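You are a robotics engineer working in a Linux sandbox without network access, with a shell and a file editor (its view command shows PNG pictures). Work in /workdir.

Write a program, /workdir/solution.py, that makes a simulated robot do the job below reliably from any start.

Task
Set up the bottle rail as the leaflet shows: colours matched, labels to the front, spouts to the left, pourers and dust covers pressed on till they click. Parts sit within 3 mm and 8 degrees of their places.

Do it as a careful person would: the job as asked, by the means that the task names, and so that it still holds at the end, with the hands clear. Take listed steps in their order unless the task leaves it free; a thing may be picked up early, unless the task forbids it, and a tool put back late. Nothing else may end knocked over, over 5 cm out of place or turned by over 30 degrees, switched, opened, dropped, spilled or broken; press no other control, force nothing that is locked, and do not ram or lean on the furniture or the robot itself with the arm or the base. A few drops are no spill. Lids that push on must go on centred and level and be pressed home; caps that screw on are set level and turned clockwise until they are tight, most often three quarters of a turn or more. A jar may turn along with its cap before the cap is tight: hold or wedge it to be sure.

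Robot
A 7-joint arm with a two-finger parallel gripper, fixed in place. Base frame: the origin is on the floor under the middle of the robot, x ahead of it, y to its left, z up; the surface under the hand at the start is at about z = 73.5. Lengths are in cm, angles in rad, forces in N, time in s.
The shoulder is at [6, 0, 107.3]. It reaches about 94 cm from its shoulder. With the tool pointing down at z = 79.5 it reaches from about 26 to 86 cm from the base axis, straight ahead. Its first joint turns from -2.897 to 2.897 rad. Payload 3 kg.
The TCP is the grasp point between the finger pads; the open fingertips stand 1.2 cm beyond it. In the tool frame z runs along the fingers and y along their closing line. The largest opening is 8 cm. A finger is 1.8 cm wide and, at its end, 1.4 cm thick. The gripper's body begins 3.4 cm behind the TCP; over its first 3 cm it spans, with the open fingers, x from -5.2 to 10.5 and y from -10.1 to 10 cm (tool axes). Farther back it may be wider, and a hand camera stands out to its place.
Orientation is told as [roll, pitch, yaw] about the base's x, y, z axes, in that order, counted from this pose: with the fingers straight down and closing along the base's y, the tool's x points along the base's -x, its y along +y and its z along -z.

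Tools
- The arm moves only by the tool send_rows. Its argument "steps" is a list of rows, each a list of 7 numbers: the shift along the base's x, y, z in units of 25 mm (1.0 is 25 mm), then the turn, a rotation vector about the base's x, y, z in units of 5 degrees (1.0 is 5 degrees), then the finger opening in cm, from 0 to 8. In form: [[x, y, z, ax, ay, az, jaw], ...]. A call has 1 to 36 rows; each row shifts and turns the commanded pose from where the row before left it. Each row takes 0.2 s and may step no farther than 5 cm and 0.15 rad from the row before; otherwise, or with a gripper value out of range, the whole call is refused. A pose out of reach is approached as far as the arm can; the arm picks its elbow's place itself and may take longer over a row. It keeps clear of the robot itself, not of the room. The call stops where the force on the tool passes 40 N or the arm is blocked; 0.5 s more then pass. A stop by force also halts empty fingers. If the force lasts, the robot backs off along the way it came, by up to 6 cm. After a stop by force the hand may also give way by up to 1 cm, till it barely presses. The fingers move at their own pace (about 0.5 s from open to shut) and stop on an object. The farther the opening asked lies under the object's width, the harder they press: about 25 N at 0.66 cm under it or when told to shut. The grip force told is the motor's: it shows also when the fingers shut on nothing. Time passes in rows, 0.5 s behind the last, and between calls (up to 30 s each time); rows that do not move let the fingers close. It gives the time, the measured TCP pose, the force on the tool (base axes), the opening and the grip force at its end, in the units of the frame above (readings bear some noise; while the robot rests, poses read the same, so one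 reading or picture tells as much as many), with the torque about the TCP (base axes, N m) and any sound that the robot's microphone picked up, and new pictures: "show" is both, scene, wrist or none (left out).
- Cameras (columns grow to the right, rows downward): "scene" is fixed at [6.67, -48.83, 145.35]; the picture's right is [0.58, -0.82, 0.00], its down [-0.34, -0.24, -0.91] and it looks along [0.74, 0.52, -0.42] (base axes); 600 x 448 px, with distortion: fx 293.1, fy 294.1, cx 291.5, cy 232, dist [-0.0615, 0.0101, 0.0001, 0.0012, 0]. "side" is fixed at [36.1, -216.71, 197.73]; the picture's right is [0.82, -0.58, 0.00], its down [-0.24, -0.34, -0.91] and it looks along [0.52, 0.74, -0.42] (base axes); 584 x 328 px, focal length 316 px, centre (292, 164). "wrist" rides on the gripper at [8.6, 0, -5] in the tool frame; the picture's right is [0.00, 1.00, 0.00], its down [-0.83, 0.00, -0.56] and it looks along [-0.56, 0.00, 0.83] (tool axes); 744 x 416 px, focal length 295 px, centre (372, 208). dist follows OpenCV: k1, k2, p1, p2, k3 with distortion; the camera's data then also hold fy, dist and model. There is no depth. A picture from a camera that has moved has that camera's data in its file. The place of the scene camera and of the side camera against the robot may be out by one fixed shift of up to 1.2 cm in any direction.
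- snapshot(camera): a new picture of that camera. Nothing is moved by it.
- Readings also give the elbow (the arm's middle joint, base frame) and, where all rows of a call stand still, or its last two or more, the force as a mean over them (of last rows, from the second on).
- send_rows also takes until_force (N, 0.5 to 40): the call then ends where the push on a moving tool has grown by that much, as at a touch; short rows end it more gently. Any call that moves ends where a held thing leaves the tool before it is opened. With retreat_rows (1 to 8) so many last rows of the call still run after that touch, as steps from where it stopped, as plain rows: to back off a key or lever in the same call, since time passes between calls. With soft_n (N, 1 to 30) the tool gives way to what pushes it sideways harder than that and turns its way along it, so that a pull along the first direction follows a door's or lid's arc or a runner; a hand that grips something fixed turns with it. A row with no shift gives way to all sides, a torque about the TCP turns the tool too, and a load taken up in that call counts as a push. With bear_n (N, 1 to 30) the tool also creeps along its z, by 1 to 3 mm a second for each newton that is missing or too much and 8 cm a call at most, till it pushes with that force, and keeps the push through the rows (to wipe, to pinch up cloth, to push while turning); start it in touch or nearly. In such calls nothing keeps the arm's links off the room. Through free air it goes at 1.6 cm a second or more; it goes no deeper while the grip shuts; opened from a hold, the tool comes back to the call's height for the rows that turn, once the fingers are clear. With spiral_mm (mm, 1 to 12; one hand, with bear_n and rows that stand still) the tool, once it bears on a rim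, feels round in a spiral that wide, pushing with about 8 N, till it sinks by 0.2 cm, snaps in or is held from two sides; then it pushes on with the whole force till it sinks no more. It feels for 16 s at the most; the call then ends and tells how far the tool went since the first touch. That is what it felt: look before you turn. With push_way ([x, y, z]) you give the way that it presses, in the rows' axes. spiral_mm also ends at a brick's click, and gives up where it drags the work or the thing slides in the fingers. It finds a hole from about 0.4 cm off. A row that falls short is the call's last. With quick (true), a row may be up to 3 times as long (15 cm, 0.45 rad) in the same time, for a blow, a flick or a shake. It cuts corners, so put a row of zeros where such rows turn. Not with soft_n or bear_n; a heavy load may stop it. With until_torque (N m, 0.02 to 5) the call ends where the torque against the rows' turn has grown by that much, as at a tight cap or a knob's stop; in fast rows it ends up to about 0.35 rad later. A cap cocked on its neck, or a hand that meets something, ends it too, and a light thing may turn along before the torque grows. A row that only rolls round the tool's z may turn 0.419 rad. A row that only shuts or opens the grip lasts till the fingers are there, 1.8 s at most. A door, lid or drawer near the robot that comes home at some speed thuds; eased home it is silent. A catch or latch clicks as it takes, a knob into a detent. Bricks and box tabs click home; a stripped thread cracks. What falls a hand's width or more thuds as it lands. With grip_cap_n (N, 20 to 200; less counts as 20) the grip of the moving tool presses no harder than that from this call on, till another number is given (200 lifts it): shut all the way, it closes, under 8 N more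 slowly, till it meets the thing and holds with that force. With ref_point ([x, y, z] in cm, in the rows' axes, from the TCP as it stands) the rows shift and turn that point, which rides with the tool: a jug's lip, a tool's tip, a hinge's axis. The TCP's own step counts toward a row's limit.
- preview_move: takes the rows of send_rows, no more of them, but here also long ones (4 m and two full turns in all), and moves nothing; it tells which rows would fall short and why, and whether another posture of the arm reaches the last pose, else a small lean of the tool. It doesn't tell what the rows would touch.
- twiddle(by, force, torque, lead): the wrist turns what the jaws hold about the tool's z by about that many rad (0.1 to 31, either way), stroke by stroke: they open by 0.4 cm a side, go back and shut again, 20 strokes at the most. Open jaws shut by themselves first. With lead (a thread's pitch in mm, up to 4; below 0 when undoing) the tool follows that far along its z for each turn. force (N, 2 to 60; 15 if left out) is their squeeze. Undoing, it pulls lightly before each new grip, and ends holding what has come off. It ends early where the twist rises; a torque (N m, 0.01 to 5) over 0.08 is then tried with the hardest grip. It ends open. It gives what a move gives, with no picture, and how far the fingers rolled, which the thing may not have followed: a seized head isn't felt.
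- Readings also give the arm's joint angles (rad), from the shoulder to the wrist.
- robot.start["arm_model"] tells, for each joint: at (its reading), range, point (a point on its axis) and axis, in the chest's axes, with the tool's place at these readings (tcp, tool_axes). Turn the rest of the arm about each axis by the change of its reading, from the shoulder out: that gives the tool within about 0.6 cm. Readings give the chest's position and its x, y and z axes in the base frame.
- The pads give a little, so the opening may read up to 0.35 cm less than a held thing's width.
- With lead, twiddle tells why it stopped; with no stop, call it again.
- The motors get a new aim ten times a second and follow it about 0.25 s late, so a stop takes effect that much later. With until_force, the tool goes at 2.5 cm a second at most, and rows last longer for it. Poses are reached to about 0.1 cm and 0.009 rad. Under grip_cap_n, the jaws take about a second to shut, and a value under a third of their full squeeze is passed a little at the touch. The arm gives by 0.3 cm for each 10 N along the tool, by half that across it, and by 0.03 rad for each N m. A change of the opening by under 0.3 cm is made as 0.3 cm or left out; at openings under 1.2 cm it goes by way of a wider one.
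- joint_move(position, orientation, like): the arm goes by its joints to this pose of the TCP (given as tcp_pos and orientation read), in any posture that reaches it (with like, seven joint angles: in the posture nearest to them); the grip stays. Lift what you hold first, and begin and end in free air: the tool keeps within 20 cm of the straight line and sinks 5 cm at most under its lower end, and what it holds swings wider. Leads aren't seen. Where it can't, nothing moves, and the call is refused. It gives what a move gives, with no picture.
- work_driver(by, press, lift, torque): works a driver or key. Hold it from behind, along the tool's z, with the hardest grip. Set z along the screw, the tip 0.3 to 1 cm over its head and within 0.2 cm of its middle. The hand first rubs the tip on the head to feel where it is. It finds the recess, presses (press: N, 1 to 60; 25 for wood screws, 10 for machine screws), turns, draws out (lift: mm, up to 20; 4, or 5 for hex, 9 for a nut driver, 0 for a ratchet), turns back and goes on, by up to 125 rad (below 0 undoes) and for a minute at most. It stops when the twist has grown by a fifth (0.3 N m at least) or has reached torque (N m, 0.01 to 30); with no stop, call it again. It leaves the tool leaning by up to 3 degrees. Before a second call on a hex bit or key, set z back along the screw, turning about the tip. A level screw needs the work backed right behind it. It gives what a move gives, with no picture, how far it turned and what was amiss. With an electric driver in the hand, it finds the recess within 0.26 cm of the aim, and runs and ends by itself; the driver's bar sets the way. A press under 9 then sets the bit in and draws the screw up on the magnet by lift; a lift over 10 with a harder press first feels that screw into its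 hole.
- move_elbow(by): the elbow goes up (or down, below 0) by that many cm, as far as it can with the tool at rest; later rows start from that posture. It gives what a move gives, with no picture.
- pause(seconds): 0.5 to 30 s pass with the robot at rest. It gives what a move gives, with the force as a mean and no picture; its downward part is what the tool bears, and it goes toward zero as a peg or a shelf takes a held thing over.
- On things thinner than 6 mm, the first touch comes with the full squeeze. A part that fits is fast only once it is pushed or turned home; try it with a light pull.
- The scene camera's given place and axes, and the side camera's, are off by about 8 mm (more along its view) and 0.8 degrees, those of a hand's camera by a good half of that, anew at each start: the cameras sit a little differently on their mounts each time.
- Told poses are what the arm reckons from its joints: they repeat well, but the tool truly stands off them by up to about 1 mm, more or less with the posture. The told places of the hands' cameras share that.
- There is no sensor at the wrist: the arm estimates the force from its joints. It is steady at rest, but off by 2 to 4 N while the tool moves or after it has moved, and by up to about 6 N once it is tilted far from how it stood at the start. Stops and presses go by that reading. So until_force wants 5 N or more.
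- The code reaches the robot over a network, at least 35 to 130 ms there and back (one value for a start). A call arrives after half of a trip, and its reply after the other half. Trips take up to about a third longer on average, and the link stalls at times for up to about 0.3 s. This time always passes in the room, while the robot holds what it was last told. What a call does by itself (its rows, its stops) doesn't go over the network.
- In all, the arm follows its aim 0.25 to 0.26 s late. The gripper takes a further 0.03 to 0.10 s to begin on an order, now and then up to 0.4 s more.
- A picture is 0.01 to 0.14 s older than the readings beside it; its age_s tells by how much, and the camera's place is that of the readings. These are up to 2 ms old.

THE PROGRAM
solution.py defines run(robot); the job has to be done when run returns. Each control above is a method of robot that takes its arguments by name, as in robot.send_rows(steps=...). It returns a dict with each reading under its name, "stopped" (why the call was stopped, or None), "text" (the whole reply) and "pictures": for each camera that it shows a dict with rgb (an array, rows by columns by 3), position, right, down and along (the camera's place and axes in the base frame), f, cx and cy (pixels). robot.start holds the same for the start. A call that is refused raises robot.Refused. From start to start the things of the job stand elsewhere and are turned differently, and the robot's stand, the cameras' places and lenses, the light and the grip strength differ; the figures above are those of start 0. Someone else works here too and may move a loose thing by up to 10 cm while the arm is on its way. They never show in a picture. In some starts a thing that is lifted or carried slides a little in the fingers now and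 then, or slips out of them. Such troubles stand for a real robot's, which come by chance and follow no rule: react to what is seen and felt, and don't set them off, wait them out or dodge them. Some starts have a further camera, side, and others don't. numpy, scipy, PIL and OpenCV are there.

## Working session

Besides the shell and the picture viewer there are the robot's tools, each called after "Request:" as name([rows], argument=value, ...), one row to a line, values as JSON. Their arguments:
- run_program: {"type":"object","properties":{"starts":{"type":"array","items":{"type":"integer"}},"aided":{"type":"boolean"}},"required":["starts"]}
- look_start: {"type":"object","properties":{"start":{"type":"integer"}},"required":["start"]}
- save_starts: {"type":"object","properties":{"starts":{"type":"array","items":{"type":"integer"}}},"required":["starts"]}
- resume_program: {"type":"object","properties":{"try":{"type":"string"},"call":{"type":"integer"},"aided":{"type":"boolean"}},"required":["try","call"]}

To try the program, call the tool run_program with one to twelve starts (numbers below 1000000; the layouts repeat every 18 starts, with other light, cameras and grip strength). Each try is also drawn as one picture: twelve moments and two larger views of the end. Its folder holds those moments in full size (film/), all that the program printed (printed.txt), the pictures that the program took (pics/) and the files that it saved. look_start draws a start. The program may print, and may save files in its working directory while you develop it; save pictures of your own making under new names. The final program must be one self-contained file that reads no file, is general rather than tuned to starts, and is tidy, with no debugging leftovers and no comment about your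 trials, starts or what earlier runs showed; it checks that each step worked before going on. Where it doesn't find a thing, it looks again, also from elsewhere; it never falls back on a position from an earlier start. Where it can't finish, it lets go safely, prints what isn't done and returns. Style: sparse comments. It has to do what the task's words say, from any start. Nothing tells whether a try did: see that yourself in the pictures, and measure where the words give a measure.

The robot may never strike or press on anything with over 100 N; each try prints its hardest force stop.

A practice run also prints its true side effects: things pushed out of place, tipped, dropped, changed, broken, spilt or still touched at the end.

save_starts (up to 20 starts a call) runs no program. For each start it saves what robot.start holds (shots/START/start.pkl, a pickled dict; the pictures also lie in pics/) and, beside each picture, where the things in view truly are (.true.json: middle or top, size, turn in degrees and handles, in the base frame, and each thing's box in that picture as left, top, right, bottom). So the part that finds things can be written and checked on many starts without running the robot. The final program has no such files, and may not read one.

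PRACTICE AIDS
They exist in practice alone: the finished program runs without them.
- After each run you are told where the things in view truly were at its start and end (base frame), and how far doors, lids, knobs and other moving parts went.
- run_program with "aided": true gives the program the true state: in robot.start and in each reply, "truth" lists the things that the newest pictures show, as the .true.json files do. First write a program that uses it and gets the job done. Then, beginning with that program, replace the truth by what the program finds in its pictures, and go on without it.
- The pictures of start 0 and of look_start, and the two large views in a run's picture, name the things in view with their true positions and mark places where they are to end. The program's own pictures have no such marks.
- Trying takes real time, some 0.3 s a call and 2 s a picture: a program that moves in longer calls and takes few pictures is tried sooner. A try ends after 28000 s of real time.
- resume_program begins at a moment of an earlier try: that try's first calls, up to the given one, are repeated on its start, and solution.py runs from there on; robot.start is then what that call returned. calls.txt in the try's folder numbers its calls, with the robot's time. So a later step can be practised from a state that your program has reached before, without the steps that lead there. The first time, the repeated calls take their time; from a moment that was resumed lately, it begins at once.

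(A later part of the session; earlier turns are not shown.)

```bash
cd /workdir; python3 -c "
import json,pickle
for s in range(18):
    d=pickle.load(open(f'shots/{s}/start.pkl','rb'))
    T={}
    for c in ('wrist','scene','side'):
        try: j=json.load(open(f'shots/{s}/pics/000_{c}.true.json'))
        except: continue
        for t in j['things']: T[(t['name'],tuple(t['centre']))]=t
    w=d['pictures']['wrist']
    print('==',s,d['tcp_pos'],'chest',d['chest position'],'f',w['f'],w.get('dist'),w['cx'],w['cy'],list(d['pictures']), (w['position']-d['tcp_pos']).round(2), w['along'])
    print('; '.join('%s %s y%d t%d'%(k[0].replace('house ','').replace(' bottle','').replace('neck ','').replace('dust ',''),' '.join(map(str,k[1])),T[k]['yaw'],T[k]['tilt']) for k in sorted(T)))
"
```

```text
== 0 [46.67, 13.3, 105.81] chest [0.01, -0.0, 107.29] f 294.9 None 372.0 208.0 ['scene', 'wrist', 'side'] [-8.54  0.07  4.89] [ 5.638e-01 -5.000e-04 -8.259e-01]
blue ring 61.3 23.4 75.0 y58 t0; blue pourer 52.0 57.6 76.0 y-164 t90; cover 49.7 -5.0 75.9 y87 t90; cover 51.0 -13.0 76.9 y-90 t0; cover 51.0 1.0 76.9 y-90 t0; cover 51.0 8.0 76.9 y-90 t0; green ring 60.2 44.5 75.0 y33 t0; green pourer 52.5 47.0 78.2 y-50 t0; gin 69.0 -13.0 82.6 y-78 t0; rum 60.5 -8.0 82.6 y-110 t0; tequila 60.5 -18.0 82.6 y-98 t0; vodka 69.0 -3.0 82.6 y-65 t0; red ring 71.6 51.3 75.0 y-172 t0; red pourer 51.0 32.0 78.2 y-150 t0; yellow ring 58.9 54.6 75.0 y-110 t0; yellow pourer 52.5 39.5 78.2 y-15 t0
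== 1 [39.26, 15.25, 102.52] chest [0.0, -0.01, 107.31] f 294.9 None 372.0 208.0 ['scene', 'wrist', 'side'] [-8.6   0.02  5.03] [ 0.5616 -0.0019 -0.8275]
blue ring 66.9 19.7 75.0 y-5 t0; blue pourer 57.5 49.5 78.2 y-70 t0; cover 55.7 -2.5 75.9 y46 t90; cover 56.0 -18.0 76.9 y-90 t0; cover 56.0 -11.0 76.9 y-90 t0; cover 56.0 3.0 76.9 y-90 t0; green ring 67.4 50.8 75.0 y33 t0; green pourer 57.5 42.0 78.2 y-50 t0; gin 75.2 -17.4 82.6 y88 t0; rum 65.5 -13.0 82.6 y-110 t0; tequila 66.5 -24.0 82.6 y-48 t0; vodka 74.0 -8.0 82.6 y-65 t0; red ring 79.8 39.8 75.0 y-149 t0; red pourer 56.0 27.0 78.2 y-150 t0; yellow ring 66.4 32.9 75.0 y126 t0; yellow pourer 57.5 34.5 78.2 y-15 t0
== 2 [45.15, 0.0, 107.14] chest [-0.02, -0.0, 107.3] f 294.9 None 372.0 208.0 ['scene', 'wrist', 'side'] [-8.65  0.02  5.03] [ 0.5614  0.     -0.8276]
blue ring 74.4 42.1 75.0 y176 t0; blue pourer 52.5 59.5 78.2 y-70 t0; cover 51.0 -8.0 76.9 y-90 t0; cover 51.0 -1.0 76.9 y-90 t0; cover 51.0 6.0 76.9 y-90 t0; cover 51.0 13.0 76.9 y-90 t0; green ring 67.5 46.7 75.0 y88 t0; green pourer 52.5 52.0 78.2 y-50 t0; gin 69.0 -8.0 82.6 y-78 t0; rum 60.3 -1.1 82.6 y99 t0; tequila 60.5 -13.0 82.6 y-98 t0; vodka 69.0 2.0 82.6 y-65 t0; red ring 70.8 59.2 75.0 y-145 t0; red pourer 51.0 37.0 78.2 y-150 t0; yellow ring 45.1 63.4 75.0 y141 t0; yellow pourer 52.5 44.5 78.2 y-15 t0
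== 3 [35.24, 33.37, 109.42] chest [0.0, -0.01, 107.3] f 294.9 None 372.0 208.0 ['scene', 'wrist', 'side'] [-8.37  0.03  4.64] [ 5.629e-01  4.000e-04 -8.266e-01]
blue ring 71.4 41.4 75.0 y-156 t0; blue pourer 55.9 60.1 76.0 y64 t90; cover 51.0 -13.0 76.9 y-90 t0; cover 51.0 -6.0 76.9 y-90 t0; cover 51.0 1.0 76.9 y-90 t0; cover 51.0 8.0 76.9 y-90 t0; green ring 59.0 42.7 75.0 y-93 t0; green pourer 52.5 47.0 78.2 y-50 t0; gin 68.8 -11.8 82.6 y-176 t0; rum 60.5 -8.0 82.6 y-110 t0; tequila 60.5 -18.0 82.6 y-98 t0; vodka 70.0 -1.5 82.6 y-99 t0; red ring 71.0 57.3 75.0 y-74 t0; red pourer 51.0 32.0 78.2 y-150 t0; yellow ring 46.5 57.7 75.0 y96 t0; yellow pourer 52.5 39.5 78.2 y-15 t0
== 4 [44.95, 25.11, 101.03] chest [-0.0, 0.02, 107.32] f 294.9 None 372.0 208.0 ['scene', 'wrist', 'side'] [-8.69  0.02  5.  ] [ 5.643e-01  3.000e-04 -8.256e-01]
blue ring 68.5 40.0 75.0 y-90 t0; blue pourer 53.0 59.3 76.0 y45 t90; cover 50.1 -13.3 75.9 y127 t90; cover 51.0 -6.0 76.9 y-90 t0; cover 51.0 1.0 76.9 y-90 t0; cover 51.0 8.0 76.9 y-90 t0; green ring 62.7 51.8 75.0 y-21 t0; green pourer 52.5 47.0 78.2 y-50 t0; gin 68.4 -13.8 82.6 y-161 t0; rum 59.2 -8.5 82.6 y-165 t0; tequila 60.3 -18.8 82.6 y78 t0; vodka 69.0 -3.0 82.6 y-65 t0; red ring 69.6 53.1 75.0 y65 t0; red pourer 51.0 32.0 78.2 y-150 t0; yellow ring 59.5 33.3 75.0 y2 t0; yellow pourer 52.5 39.5 78.2 y-15 t0
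== 5 [32.49, -29.71, 99.92] chest [-0.0, 0.01, 107.3] f 294.9 None 372.0 208.0 ['scene', 'wrist', 'side'] [-8.59  0.06  5.  ] [ 0.5628  0.     -0.8267]
blue ring 69.3 27.6 75.0 y-98 t0; blue pourer 52.5 44.5 78.2 y-70 t0; cover 49.3 -7.5 75.9 y1 t90; cover 50.8 -24.8 75.9 y-128 t90; cover 50.8 -17.7 75.9 y0 t90; cover 51.0 -2.0 76.9 y-90 t0; green ring 61.6 26.8 75.0 y-113 t0; green pourer 52.5 37.0 78.2 y-50 t0; gin 69.0 -23.0 82.6 y-78 t0; rum 60.5 -18.0 82.6 y-110 t0; tequila 60.5 -28.0 82.6 y-98 t0; vodka 69.0 -13.0 82.6 y-65 t0; red ring 68.6 44.8 75.0 y-114 t0; red pourer 51.0 22.0 78.2 y-150 t0; yellow ring 59.4 36.3 75.0 y5 t0; yellow pourer 52.5 29.5 78.2 y-15 t0
== 6 [43.4, 10.48, 104.08] chest [0.02, -0.0, 107.3] f 294.9 None 372.0 208.0 ['scene', 'wrist', 'side'] [-8.62  0.04  5.03] [ 5.632e-01 -6.000e-04 -8.263e-01]
blue ring 67.5 26.6 75.0 y-24 t0; blue pourer 57.2 58.8 76.0 y146 t90; cover 56.0 -13.0 76.9 y-90 t0; cover 56.0 -6.0 76.9 y-90 t0; cover 56.0 1.0 76.9 y-90 t0; cover 56.0 8.0 76.9 y-90 t0; green ring 69.5 59.0 75.0 y132 t0; green pourer 57.5 47.0 78.2 y-50 t0; gin 74.0 -13.0 82.6 y-78 t0; rum 65.5 -8.0 82.6 y-110 t0; tequila 64.7 -19.0 82.6 y134 t0; vodka 74.0 -3.0 82.6 y-65 t0; red ring 76.9 48.2 75.0 y-45 t0; red pourer 56.0 32.0 78.2 y-150 t0; yellow ring 65.4 52.1 75.0 y2 t0; yellow pourer 57.5 39.5 78.2 y-15 t0
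== 7 [42.83, -5.1, 107.32] chest [-0.01, -0.0, 107.33] f 294.9 None 372.0 208.0 ['scene', 'wrist', 'side'] [-8.66  0.02  5.02] [ 0.5625 -0.0012 -0.8267]
blue ring 73.8 48.9 75.0 y-88 t0; blue pourer 52.5 54.5 78.2 y-70 t0; cover 51.0 -13.0 76.9 y-90 t0; cover 51.0 -6.0 76.9 y-90 t0; cover 51.0 1.0 76.9 y-90 t0; cover 51.0 8.0 76.9 y-90 t0; green ring 58.7 57.0 75.0 y8 t0; green pourer 52.5 47.0 78.2 y-50 t0; gin 69.0 -13.0 82.6 y-78 t0; rum 60.5 -8.0 82.6 y-110 t0; tequila 60.5 -18.0 82.6 y-98 t0; vodka 69.0 -3.0 82.6 y-65 t0; red ring 75.1 42.8 75.0 y-109 t0; red pourer 51.0 32.0 78.2 y-150 t0; yellow ring 66.4 58.9 75.0 y81 t0; yellow pourer 52.5 39.5 78.2 y-15 t0
== 8 [40.07, 8.84, 107.94] chest [-0.01, 0.01, 107.31] f 294.9 None 372.0 208.0 ['scene', 'wrist', 'side'] [-8.56  0.01  5.02] [ 0.5611  0.0014 -0.8278]
blue ring 76.0 37.2 75.0 y-63 t0; blue pourer 58.7 59.8 76.0 y-35 t90; cover 56.0 -13.0 76.9 y-90 t0; cover 56.0 -6.0 76.9 y-90 t0; cover 56.0 1.0 76.9 y-90 t0; cover 56.0 8.0 76.9 y-90 t0; green ring 69.3 58.2 75.0 y-165 t0; green pourer 59.1 51.9 76.0 y-141 t90; gin 74.0 -13.0 82.6 y-78 t0; rum 65.5 -8.0 82.6 y-110 t0; tequila 65.5 -18.0 82.6 y-98 t0; vodka 74.0 -3.0 82.6 y-65 t0; red ring 74.0 46.1 75.0 y24 t0; red pourer 56.0 32.0 78.2 y-150 t0; yellow ring 67.5 35.0 75.0 y81 t0; yellow pourer 57.5 39.5 78.2 y-15 t0
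== 9 [25.25, 38.61, 100.95] chest [0.01, -0.01, 107.3] f 294.9 None 372.0 208.0 ['scene', 'wrist', 'side'] [-8.6  -0.06  4.98] [ 0.5621 -0.0017 -0.827 ]
blue ring 73.0 41.8 75.0 y119 t0; blue pourer 53.7 58.0 76.0 y30 t90; cover 51.0 -13.0 76.9 y-90 t0; cover 51.0 -6.0 76.9 y-90 t0; cover 51.0 1.0 76.9 y-90 t0; cover 51.0 8.0 76.9 y-90 t0; green ring 66.0 59.8 75.0 y74 t0; green pourer 52.5 47.0 78.2 y-50 t0; gin 69.0 -13.0 82.6 y-78 t0; rum 60.5 -8.0 82.6 y-110 t0; tequila 60.5 -18.0 82.6 y-98 t0; vodka 69.0 -3.0 82.6 y-65 t0; red ring 70.5 49.8 75.0 y-67 t0; red pourer 51.0 32.0 78.2 y-150 t0; yellow ring 62.7 51.5 75.0 y167 t0; yellow pourer 55.8 35.2 76.0 y-57 t90
== 10 [44.08, -11.43, 106.07] chest [-0.01, -0.0, 107.31] f 294.9 None 372.0 208.0 ['scene', 'wrist', 'side'] [-8.7   0.    5.02] [ 5.618e-01 -2.000e-04 -8.273e-01]
blue ring 71.9 41.7 75.0 y-15 t0; cover 51.0 -13.0 76.9 y-90 t0; cover 51.0 -6.0 76.9 y-90 t0; cover 51.0 1.0 76.9 y-90 t0; cover 53.0 9.9 75.9 y73 t90; green ring 58.8 39.3 75.0 y108 t0; green pourer 52.5 47.0 78.2 y-50 t0; gin 69.0 -13.0 82.6 y-78 t0; rum 60.5 -8.0 82.6 y-110 t0; tequila 60.5 -18.0 82.6 y-98 t0; vodka 69.0 -3.0 82.6 y-65 t0; red ring 73.3 48.2 75.0 y-173 t0; red pourer 51.0 32.0 78.2 y-150 t0; small wooden bin 67.5 -34.0 77.2 y-90 t0; yellow pourer 52.5 39.5 78.2 y-15 t0
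== 11 [42.54, -23.35, 102.72] chest [0.0, -0.01, 107.31] f 294.9 None 372.0 208.0 ['scene', 'wrist', 'side'] [-8.67 -0.04  4.98] [ 5.619e-01  6.000e-04 -8.273e-01]
blue ring 61.3 17.1 75.0 y99 t0; blue pourer 52.5 49.5 78.2 y-70 t0; cover 50.6 1.8 75.9 y-152 t90; cover 51.0 -18.0 76.9 y-90 t0; cover 51.0 -11.0 76.9 y-90 t0; cover 51.0 -4.0 76.9 y-90 t0; green ring 61.5 29.3 75.0 y125 t0; green pourer 52.5 42.0 78.2 y-50 t0; gin 69.0 -18.0 82.6 y-78 t0; rum 60.5 -13.0 82.6 y-110 t0; tequila 60.5 -23.0 82.6 y-98 t0; vodka 69.0 -8.0 82.6 y-65 t0; red ring 74.3 50.6 75.0 y-152 t0; red pourer 51.0 27.0 78.2 y-150 t0; yellow ring 64.1 54.6 75.0 y-121 t0; yellow pourer 52.5 34.5 78.2 y-15 t0
== 12 [37.11, 41.88, 106.23] chest [-0.0, -0.01, 107.28] f 294.9 None 372.0 208.0 ['scene', 'wrist', 'side'] [-8.57  0.03  5.05] [ 5.624e-01 -2.000e-04 -8.269e-01]
blue ring 61.0 24.2 75.0 y59 t0; blue pourer 52.5 54.5 78.2 y-70 t0; cover 49.3 -13.2 75.9 y-160 t90; cover 51.0 -6.0 76.9 y-90 t0; cover 51.0 1.0 76.9 y-90 t0; cover 51.0 8.0 76.9 y-90 t0; green ring 60.0 58.2 75.0 y-62 t0; green pourer 52.5 47.0 78.2 y-50 t0; gin 69.0 -13.0 82.6 y-78 t0; rum 58.7 -9.5 82.6 y60 t0; tequila 59.4 -18.1 82.6 y-70 t0; vodka 69.0 -3.0 82.6 y-65 t0; red ring 69.4 54.2 75.0 y156 t0; red pourer 51.0 32.0 78.2 y-150 t0; yellow ring 47.1 60.3 75.0 y-176 t0; yellow pourer 52.5 39.5 78.2 y-15 t0
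== 13 [36.25, 32.28, 109.97] chest [0.01, 0.0, 107.29] f 294.9 None 372.0 208.0 ['scene', 'wrist', 'side'] [-8.57  0.01  4.97] [ 0.5622 -0.0013 -0.827 ]
blue ring 74.2 55.6 75.0 y-49 t0; blue pourer 52.5 54.5 78.2 y-70 t0; cover 51.0 -13.0 76.9 y-90 t0; cover 51.0 -6.0 76.9 y-90 t0; cover 51.0 1.0 76.9 y-90 t0; cover 51.0 8.0 76.9 y-90 t0; green ring 63.3 59.4 75.0 y9 t0; green pourer 52.5 47.0 78.2 y-50 t0; gin 69.0 -13.0 82.6 y-78 t0; rum 60.5 -8.0 82.6 y-110 t0; tequila 60.5 -18.0 82.6 y-98 t0; vodka 69.0 -3.0 82.6 y-65 t0; red ring 62.3 19.1 75.0 y-28 t0; red pourer 51.0 32.0 78.2 y-150 t0; yellow ring 59.2 44.0 75.0 y132 t0; yellow pourer 52.5 39.5 78.2 y-15 t0
== 14 [50.19, -3.28, 106.79] chest [-0.0, 0.01, 107.32] f 294.9 None 372.0 208.0 ['scene', 'wrist', 'side'] [-8.68  0.06  5.02] [ 5.625e-01 -4.000e-04 -8.269e-01]
blue ring 73.8 42.5 75.0 y-33 t0; blue pourer 52.5 54.5 78.2 y-70 t0; cover 51.0 -13.0 76.9 y-90 t0; cover 51.0 1.0 76.9 y-90 t0; cover 51.0 8.0 76.9 y-90 t0; cover 52.6 -4.8 75.9 y165 t90; green ring 58.6 33.1 75.0 y-162 t0; green pourer 59.1 43.4 76.0 y-35 t90; gin 69.0 -13.0 82.6 y-78 t0; rum 60.5 -8.0 82.6 y-110 t0; tequila 60.5 -18.0 82.6 y-98 t0; vodka 70.7 -4.7 82.6 y-97 t0; red ring 68.8 55.0 75.0 y54 t0; red pourer 51.0 32.0 78.2 y-150 t0; yellow ring 61.0 48.0 75.0 y-90 t0; yellow pourer 52.5 39.5 78.2 y-15 t0
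== 15 [21.37, 30.76, 104.63] chest [0.0, 0.01, 107.31] f 294.9 None 372.0 208.0 ['scene', 'wrist', 'side'] [-8.67  0.    5.  ] [ 5.624e-01  6.000e-04 -8.269e-01]
blue ring 71.3 39.0 75.0 y21 t0; blue pourer 52.2 58.3 76.0 y155 t90; cover 48.9 9.9 75.9 y-53 t90; cover 49.1 -6.1 75.9 y-17 t90; cover 50.2 -12.4 75.9 y-51 t90; cover 51.0 1.0 76.9 y-90 t0; green ring 59.9 49.8 75.0 y-28 t0; green pourer 52.5 47.0 78.2 y-50 t0; gin 69.0 -13.0 82.6 y-78 t0; rum 59.7 -6.8 82.6 y62 t0; tequila 60.5 -18.0 82.6 y-98 t0; vodka 69.0 -3.0 82.6 y-65 t0; red ring 73.3 46.5 75.0 y8 t0; red pourer 51.0 32.0 78.2 y-150 t0; yellow ring 66.2 56.9 75.0 y-10 t0; yellow pourer 52.5 39.5 78.2 y-15 t0
== 16 [39.48, 23.36, 101.84] chest [0.02, -0.01, 107.29] f 294.9 None 372.0 208.0 ['scene', 'wrist', 'side'] [-8.61  0.06  5.02] [ 0.5582 -0.0027 -0.8297]
blue ring 71.3 37.5 75.0 y97 t0; blue pourer 52.9 58.4 76.0 y-64 t90; cover 50.5 -4.4 75.9 y-70 t90; cover 51.0 -13.0 76.9 y-90 t0; cover 51.0 1.0 76.9 y-90 t0; cover 52.4 6.4 75.9 y-68 t90; green ring 58.4 36.5 75.0 y-93 t0; green pourer 52.5 47.0 78.2 y-50 t0; gin 69.8 -12.8 82.6 y106 t0; rum 58.8 -6.8 82.6 y-33 t0; tequila 60.5 -18.0 82.6 y-98 t0; vodka 69.0 -3.0 82.6 y-65 t0; red ring 75.5 53.5 75.0 y-19 t0; red pourer 51.0 32.0 78.2 y-150 t0; yellow ring 45.7 57.8 75.0 y-159 t0; yellow pourer 52.5 39.5 78.2 y-15 t0
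== 17 [44.48, -8.61, 108.16] chest [0.0, -0.0, 107.32] f 294.9 None 372.0 208.0 ['scene', 'wrist', 'side'] [-8.68  0.01  5.04] [ 0.5615 -0.0018 -0.8275]
blue ring 72.3 45.4 75.0 y-24 t0; blue pourer 52.5 44.5 78.2 y-70 t0; cover 51.0 -23.0 76.9 y-90 t0; cover 51.0 -16.0 76.9 y-90 t0; cover 51.0 -2.0 76.9 y-90 t0; cover 52.7 -7.9 75.9 y-54 t90; green ring 59.9 49.4 75.0 y-129 t0; green pourer 55.5 35.3 76.0 y-44 t90; gin 69.0 -23.0 82.6 y-78 t0; rum 60.4 -16.3 82.6 y70 t0; tequila 60.5 -28.0 82.6 y-98 t0; vodka 69.0 -13.0 82.6 y-65 t0; red ring 71.3 34.2 75.0 y-128 t0; red pourer 51.0 22.0 78.2 y-150 t0; yellow ring 61.0 38.0 75.0 y-90 t0; yellow pourer 52.5 29.5 78.2 y-15 t0
```

View /workdir/runs/002_start5/pics/000_scene.png

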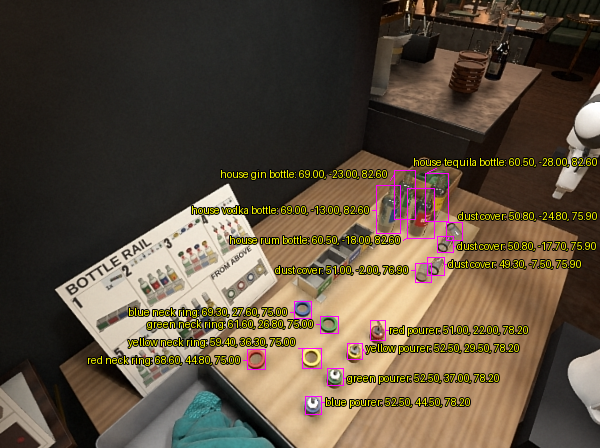

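```bash
mkdir -p /workdir/dev; cd /workdir; cat > dev/base.py <<'EOF'
import math, pickle
import numpy as np, cv2
from scipy.spatial.transform import Rotation as Rot

R0 = np.diag([-1.0, 1.0, -1.0])
def rz(d): return Rot.from_euler('z', d, degrees=True).as_matrix()
def ry(d): return Rot.from_euler('y', d, degrees=True).as_matrix()
def rx(d): return Rot.from_euler('x', d, degrees=True).as_matrix()
def tool(yaw=0, pitch=0, roll=0):
    return rz(yaw) @ ry(-pitch) @ rx(roll) @ R0

class Arm:
    def __init__(s, robot):
        s.robot = robot; s.jaw = robot.start['opening']; s.take(robot.start); s.n = 0
    def take(s, r):
        s.r = r; s.p = np.array(r['tcp_pos'], float)
        s.R = Rot.from_euler('xyz', r['orientation']).as_matrix() @ R0
        return r
    def rows(s, p0, Ra, p1, Rb, jaw, v=4.0, w=0.13):
        rv = Rot.from_matrix(Rb @ Ra.T).as_rotvec(); d = np.asarray(p1, float) - p0
        n = max(1, math.ceil(np.linalg.norm(d) / v), math.ceil(np.linalg.norm(rv) / w))
        return [list(map(float, [*(d / n / 2.5), *(np.degrees(rv) / n / 5), jaw]))] * n
    def go(s, p=None, R=None, jaw=None, v=4.0, w=0.13, hold=0, **kw):
        if jaw is not None: s.jaw = jaw
        p = s.p if p is None else p; R = s.R if R is None else R
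        rows = s.rows(s.p, s.R, p, R, s.jaw, v, w) + [[0,0,0,0,0,0,s.jaw]] * hold
        for i in range(0, len(rows), 36):
            r = s.take(s.robot.send_rows(steps=rows[i:i+36], **kw))
            if r['stopped']: break
        return r
    def snap(s, name=None, cam='wrist'):
        r = s.robot.snapshot(camera=cam)
        pic = r['pictures'][cam]
        if name: pickle.dump(dict(pic=pic, p=s.p, R=s.R, truth=r.get('truth'), opening=s.r['opening']), open(name + '.pkl', 'wb'))
        return pic
    def say(s, tag=''):
        r = s.r
        print(tag, 't', r['clock'], r['tcp_pos'], r['orientation'], 'F', r['wrist_force'], 'T', r['torque'], 'open', r['opening'], r['finger_force'], 'q', r['joint angles'], r['stopped'], [l for l in r['text'].split('\n') if 'sound' in l or 'click' in l])
EOF
cat dev/base.py > solution.py; cat >> solution.py <<'EOF'

def run(robot):
    a = Arm(robot)
    print(robot.start.get('truth'))
    r = a.go([55, 40, 105], tool(0, 20)); a.say(); print(r['text']); print(r.keys())
    r = robot.snapshot(camera='wrist'); print(r['text'], r.keys())
    a.go([72, 45, 100], tool(0, 35)); a.say(); a.snap('b')
    a.go([76, 38, 97], tool(0, 35)); a.say(); a.snap('c')
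    a.go([76, 50, 97], tool(0, 35)); a.say(); a.snap('d')
    a.go([72, 45, 100], tool(0, 15)); a.say(); a.snap('e')
    a.go([70, 20, 95], tool(0, 0)); a.say(); a.snap('f')
    a.go([62, 20, 85], tool(0, 10)); a.say(); a.snap('g')
    a.go([50, 43, 88], tool(0, 0)); a.say(); a.snap('h')
    a.go([50, 0, 88], tool(0, 0)); a.say(); a.snap('i')
    a.go([50, -10, 92], tool(0, 25)); a.say(); a.snap('j')
EOF
```

```text
(no output)
```

Request:
run_program(starts=[0], aided=true)

```text
start 0: the program ran to its end; ended at 20 s after 20 calls; force stops 0; side effects: none; picture: runs/003_start0/film.png
truly, at the start (base frame, cm): house gin bottle middle [69.0, -13.0, 82.6], turned -78.0 degrees; green neck ring middle [60.2, 44.5, 75.0], turned 33.0 degrees; house rum bottle middle [60.5, -8.0, 82.6], turned -110.0 degrees; red neck ring middle [71.6, 51.3, 75.0], turned -172.0 degrees; house vodka bottle middle [69.0, -3.0, 82.6], turned -65.0 degrees; blue neck ring middle [61.3, 23.4, 75.0], turned 58.0 degrees; house tequila bottle middle [60.5, -18.0, 82.6], turned -98.0 degrees; yellow neck ring middle [58.9, 54.6, 75.0], turned -110.0 degrees; green pourer middle [52.5, 47.0, 78.2], turned -50.0 degrees; dust cover middle [51.0, 8.0, 76.9], turned -90.0 degrees; red pourer middle [51.0, 32.0, 78.2], turned -150.0 degrees; dust cover middle [51.0, 1.0, 76.9], turned -90.0 degrees; blue pourer middle [52.0, 57.6, 76.0], turned -164.0 degrees; dust cover middle [49.7, -5.0, 75.9], turned 87.0 degrees; yellow pourer middle [52.5, 39.5, 78.2], turned -15.0 degrees; dust cover middle [51.0, -13.0, 76.9], turned -90.0 degrees
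truly, at the end (base frame, cm): house gin bottle middle [69.0, -13.0, 82.6], turned -78.0 degrees; house rum bottle middle [60.5, -8.0, 82.6], turned -110.0 degrees; house vodka bottle middle [69.0, -3.0, 82.6], turned -65.0 degrees; blue neck ring middle [61.3, 23.4, 75.0], turned 58.0 degrees; house tequila bottle middle [60.5, -18.0, 82.6], turned -98.0 degrees; yellow neck ring middle [58.9, 54.6, 75.0], turned -110.0 degrees; green pourer middle [52.5, 47.0, 78.2], turned -50.0 degrees; dust cover middle [51.0, 8.0, 76.9], turned -90.0 degrees; red pourer middle [51.0, 32.0, 78.2], turned -150.0 degrees; dust cover middle [51.0, 1.0, 76.9], turned -90.0 degrees; blue pourer middle [52.0, 57.6, 76.0], turned -164.0 degrees; dust cover middle [49.7, -5.0, 75.9], turned 87.0 degrees; yellow pourer middle [52.5, 39.5, 78.2], turned -15.0 degrees; dust cover middle [51.0, -13.0, 76.9], turned -90.0 degrees; small wooden bin middle [67.5, -34.0, 77.2], turned -90.0 degrees; bottle board middle [61.5, 19.0, 74.8], turned -90.0 degrees
 76.9], 'size': [3.1, 3.0, 5.1], 'yaw': -90.0, 'tilt': 0, 'foot_top_z': [74.4, 79.5]}]
 t 2.0 [54.95, 39.99, 104.91] [-0.002, -0.347, -0.004] F [0.0, 0.8, 0.3] T [0.02, -0.05, 0.09] open 8.0 0.0 q [0.452, 0.164, 0.284, 2.0, -0.407, 0.763, 0.997] None []
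clock: 2.0
tcp_pos: [54.95, 39.99, 104.91]
orientation: [-0.002, -0.347, -0.004]
wrist_force: [0.0, 0.8, 0.3]
torque: [0.02, -0.05, 0.09]
opening: 8.0
finger_force: 0.0
joint angles: [0.452, 0.164, 0.284, 2.0, -0.407, 0.763, 0.997]
elbow: [16.68, 7.79, 137.2]
joints allow a turn about the tool's z of: [1.047, -4.712]
chest position: [-0.01, -0.0, 107.29]
chest axes: [[1.0, 0.0, 0.0002], [0.0, 1.0, 0.0], [-0.0002, 0.0, 1.0]]
dict_keys(['stopped', 'text', 'clock', 'tcp_pos', 'orientation', 'wrist_force', 'torque', 'opening', 'finger_force', 'joint angles', 'elbow', "joints allow a turn about the tool's z of", 'chest position', 'chest axes', 'truth', 'pictures'])
taken dict_keys(['stopped', 'text', 'taken', 'truth', 'pictures'])
 t 3.8 [71.97, 44.95, 99.98] [0.0, -0.613, 0.0] F [-0.2, -0.5, -1.0] T [0.08, -0.22, 0.33] open 8.0 0.1 q [0.543, 0.656, 0.117, 1.456, -0.733, 0.637, 1.131] None []
 t 5.0 [76.05, 38.04, 97.1] [0.004, -0.614, 0.002] F [0.4, 0.7, -1.1] T [-0.1, -0.07, 0.23] open 8.0 0.0 q [0.438, 0.679, 0.094, 1.504, -0.728, 0.511, 1.054] None []
 t 6.2 [76.02, 49.9, 97.02] [-0.005, -0.604, 0.004] F [0.2, 1.8, -1.1] T [-0.02, -0.06, 0.12] open 8.0 0.0 q [0.6, 0.953, 0.113, 1.023, -0.661, 0.771, 1.031] None []
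 t 7.6 [72.01, 45.1, 99.99] [0.0, -0.267, 0.004] F [-0.7, 1.2, -0.7] T [-0.12, -0.2, 0.15] open 8.0 0.2 q [0.45, 0.798, 0.281, 1.143, -0.415, 1.033, 0.806] None []
 t 10.4 [69.94, 20.08, 95.03] [-0.002, -0.004, -0.004] F [-0.3, -0.1, -1.3] T [0.01, -0.22, 0.24] open 8.0 0.2 q [0.007, 0.515, 0.346, 1.698, -0.209, 0.962, 0.435] None []
 t 12.6 [62.13, 19.85, 84.95] [0.006, -0.169, 0.004] F [0.3, 0.0, -0.8] T [-0.05, -0.17, 0.33] open 8.0 0.1 q [0.077, 0.445, 0.25, 2.155, -0.38, 0.414, 0.628] None []
 t 14.8 [49.94, 43.07, 88.07] [-0.005, 0.004, -0.007] F [0.1, 1.1, -0.6] T [-0.23, 0.01, 0.17] open 8.0 0.0 q [0.408, 0.487, 0.386, 1.958, -0.264, 0.752, 0.956] None []
 t 18.4 [50.11, 0.03, 87.93] [0.002, -0.002, -0.002] F [-0.4, 0.5, -1.1] T [0.0, -0.18, 0.42] open 8.0 0.0 q [-0.202, 0.049, 0.199, 2.599, -0.017, 0.494, 0.014] None []
 t 20.3 [49.91, -10.07, 92.03] [-0.002, -0.436, 0.009] F [-0.3, 1.2, -0.3] T [-0.01, -0.2, 0.28] open 8.0 0.0 q [-0.061, -0.063, -0.03, 2.74, 0.895, 0.049, -0.986] None []
```

```bash
cd /workdir; ls -R runs/003_start0 | head -70; cat runs/003_start0/calls.txt | head -30; head -c 3000 runs/003_start0/printed.txt
```

```text
runs/003_start0:
b.pkl
c.pkl
calls.txt
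d.pkl
e.pkl
f.pkl
film
film.png
g.pkl
h.pkl
i.pkl
j.pkl
pics
printed.txt
solution.py

runs/003_start0/film:
00_0s.png
01_0s.png
02_5s.png
03_5s.png
04_5s.png
05_10s.png
06_10s.png
07_18s.png
08_18s.png
09_18s.png
10_20s.png
11_20s.png

runs/003_start0/pics:
000_scene.json
000_scene.png
000_side.json
000_side.png
000_wrist.json
000_wrist.png
002_wrist.json
002_wrist.png
004_wrist.json
004_wrist.png
006_wrist.json
006_wrist.png
009_wrist.json
009_wrist.png
011_wrist.json
011_wrist.png
014_wrist.json
014_wrist.png
016_wrist.json
016_wrist.png
018_wrist.json
018_wrist.png
021_wrist.json
021_wrist.png
023_wrist.json
023_wrist.png
1 2.0 s send_rows
2 2.0 s snapshot
3 3.8 s send_rows
4 3.8 s snapshot
5 5.0 s send_rows
6 5.0 s snapshot
7 6.2 s send_rows
8 6.3 s snapshot
9 7.6 s send_rows
10 7.7 s snapshot
11 10.4 s send_rows
12 10.5 s snapshot
13 12.6 s send_rows
14 12.7 s snapshot
15 14.8 s send_rows
16 14.8 s snapshot
17 18.4 s send_rows
18 18.4 s snapshot
19 20.3 s send_rows
20 20.3 s snapshot
[{'name': 'house gin bottle', 'centre': [69.0, -13.0, 82.6], 'size': [5.4, 5.4, 16.5], 'yaw': -78.0, 'tilt': 0, 'foot_top_z': [74.4, 90.9]}, {'name': 'green neck ring', 'centre': [60.2, 44.5, 75.0], 'size': [4.2, 4.2, 1.2], 'yaw': 33.0, 'tilt': 0, 'foot_top_z': [74.4, 75.6]}, {'name': 'house rum bottle', 'centre': [60.5, -8.0, 82.6], 'size': [5.4, 5.4, 16.5], 'yaw': -110.0, 'tilt': 0, 'foot_top_z': [74.4, 90.9]}, {'name': 'red neck ring', 'centre': [71.6, 51.3, 75.0], 'size': [4.2, 4.2, 1.2], 'yaw': -172.0, 'tilt': 0, 'foot_top_z': [74.4, 75.6]}, {'name': 'house vodka bottle', 'centre': [69.0, -3.0, 82.6], 'size': [5.4, 5.4, 16.5], 'yaw': -65.0, 'tilt': 0, 'foot_top_z': [74.4, 90.9]}, {'name': 'blue neck ring', 'centre': [61.3, 23.4, 75.0], 'size': [4.2, 4.2, 1.2], 'yaw': 58.0, 'tilt':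 0, 'foot_top_z': [74.4, 75.6]}, {'name': 'house tequila bottle', 'centre': [60.5, -18.0, 82.6], 'size': [5.4, 5.4, 16.5], 'yaw': -98.0, 'tilt': 0, 'foot_top_z': [74.4, 90.9]}, {'name': 'yellow neck ring', 'centre': [58.9, 54.6, 75.0], 'size': [4.2, 4.2, 1.2], 'yaw': -110.0, 'tilt': 0, 'foot_top_z': [74.4, 75.6]}, {'name': 'green pourer', 'centre': [52.5, 47.0, 78.2], 'size': [3.2, 3.2, 7.2], 'yaw': -50.0, 'tilt': 0, 'foot_top_z': [74.6, 81.8]}, {'name': 'dust cover', 'centre': [51.0, 8.0, 76.9], 'size': [3.1, 3.0, 5.1], 'yaw': -90.0, 'tilt': 0, 'foot_top_z': [74.4, 79.5]}, {'name': 'red pourer', 'centre': [51.0, 32.0, 78.2], 'size': [3.2, 3.2, 7.2], 'yaw': -150.0, 'tilt': 0, 'foot_top_z': [74.6, 81.8]}, {'name': 'dust cover', 'centre': [51.0, 1.0, 76.9], 'size': [3.1, 3.0, 5.1], 'yaw': -90.0, 'tilt': 0, 'foot_top_z': [74.4, 79.5]}, {'name': 'blue pourer', 'centre': [52.0, 57.6, 76.0], 'size': [3.2, 3.2, 7.2], 'yaw': -164.0, 'tilt': 90, 'foot_top_z': [74.4, 77.6]}, {'name': 'dust cover', 'centre': [49.7, -5.0, 75.9], 'size': [3.1, 3.0, 5.1], 'yaw': 87.0, 'tilt': 90, 'foot_top_z': [74.4, 77.4]}, {'name': 'yellow pourer', 'centre': [52.5, 39.5, 78.2], 'size': [3.2, 3.2, 7.2], 'yaw': -15.0, 'tilt': 0, 'foot_top_z': [74.6, 81.8]}, {'name': 'dust cover', 'centre': [51.0, -13.0, 76.9], 'size': [3.1, 3.0, 5.1], 'yaw': -90.0, 'tilt': 0, 'foot_top_z': [74.4, 79.5]}]
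 t 2.0 [54.95, 39.99, 104.91] [-0.002, -0.347, -0.004] F [0.0, 0.8, 0.3] T [0.02, -0.05, 0.09] open 8.0 0.0 q [0.452, 0.164, 0.284, 2.0, -0.407, 0.763, 0.997] None []
clock: 2.0
tcp_pos: [54.95, 39.99, 104.91]
orientation: [-0.002, -0.347, -0.004]
wrist_force: [0.0, 0.8, 0.3]
torque: [0.02, -0.05, 0.09]
opening: 8.0
finger_force: 0.0
joint angles: [0.452, 0.164, 0.284, 2.0, -0.407, 0.763, 0.997]
elbow: [16.68, 7.79, 137.2]
joints allow a turn about the tool's z of: [1.047, -4.712]
chest position: [-0.01, -0.0, 107.29]
chest axes: [[1.0, 0.0, 0.0002], [0.0, 1.0, 0.0], [-0.0002, 0.0, 1.0]]
dict_keys(['stopped', 'text', 'clock', 'tcp_pos', 'orientation', 'wrist_force', 'torque', 'opening', 'finger_force', 'joint angles', 'elbow', "joints allow a turn about the tool's z of", 'chest position', 'chest axes', 'truth', '
```

View /workdir/runs/003_start0/film.png

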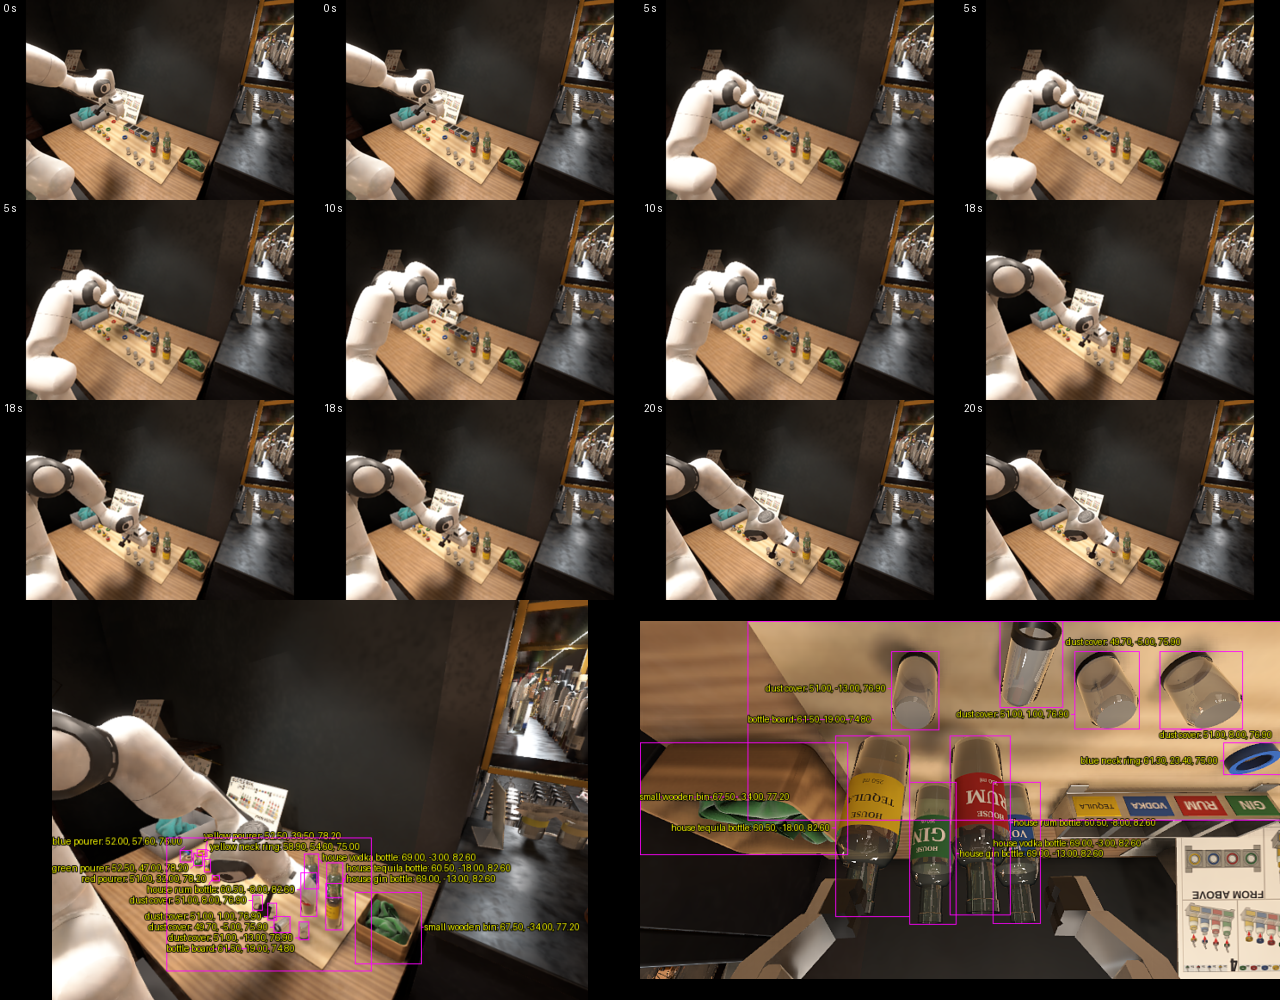

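```bash
cd /workdir; cat > dev/show.py <<'EOF'
import sys,pickle,cv2,numpy as np
def load(f):
    if f.endswith('.pkl'):
        d=pickle.load(open(f,'rb')); return cv2.cvtColor((d['pic'] if 'pic' in d else d)['rgb'],cv2.COLOR_RGB2BGR)
    return cv2.imread(f)
if __name__=='__main__':
    out=sys.argv[1]; sc=float(sys.argv[2]); cols=int(sys.argv[3])
    ims=[cv2.resize(load(f)[::-1,::-1],None,fx=sc,fy=sc,interpolation=cv2.INTER_CUBIC) for f in sys.argv[4:]]
    while len(ims)%cols: ims.append(ims[0]*0)
    cv2.imwrite(out,np.vstack([np.hstack(ims[i:i+cols]) for i in range(0,len(ims),cols)]))
EOF
R=runs/003_start0; python3 dev/show.py v/a.png 2 1 $R/b.pkl $R/c.pkl;  python3 dev/show.py v/b.png 2 1 $R/d.pkl $R/e.pkl
```

```text
(no output)
```

View /workdir/v/a.png

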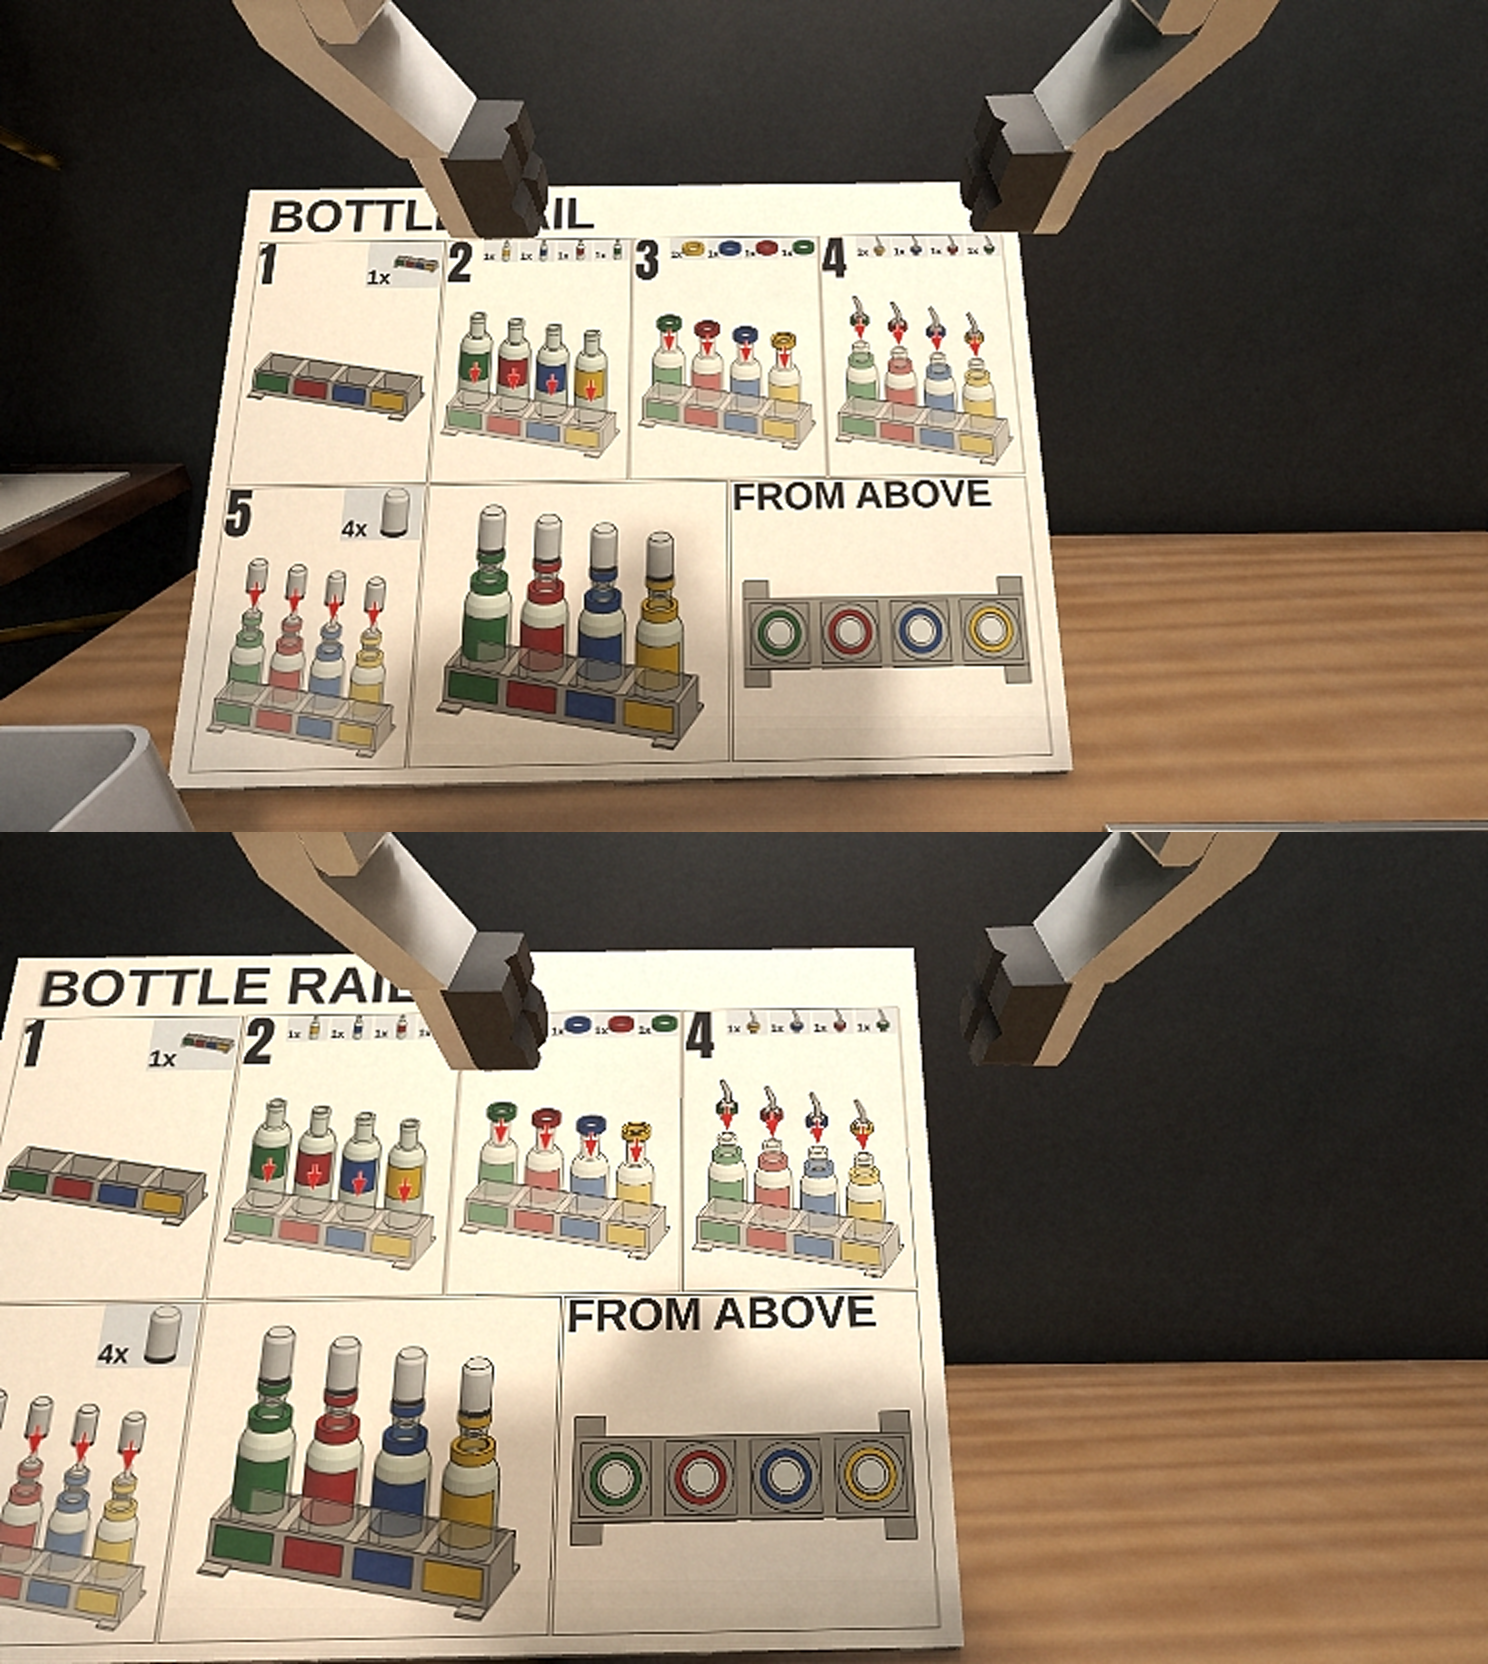

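```bash
cd /workdir; R=runs/003_start0; python3 dev/show.py v/a.png 2 1 $R/f.pkl $R/g.pkl;  python3 dev/show.py v/b.png 2 1 $R/h.pkl $R/i.pkl
```

```text
(no output)
```

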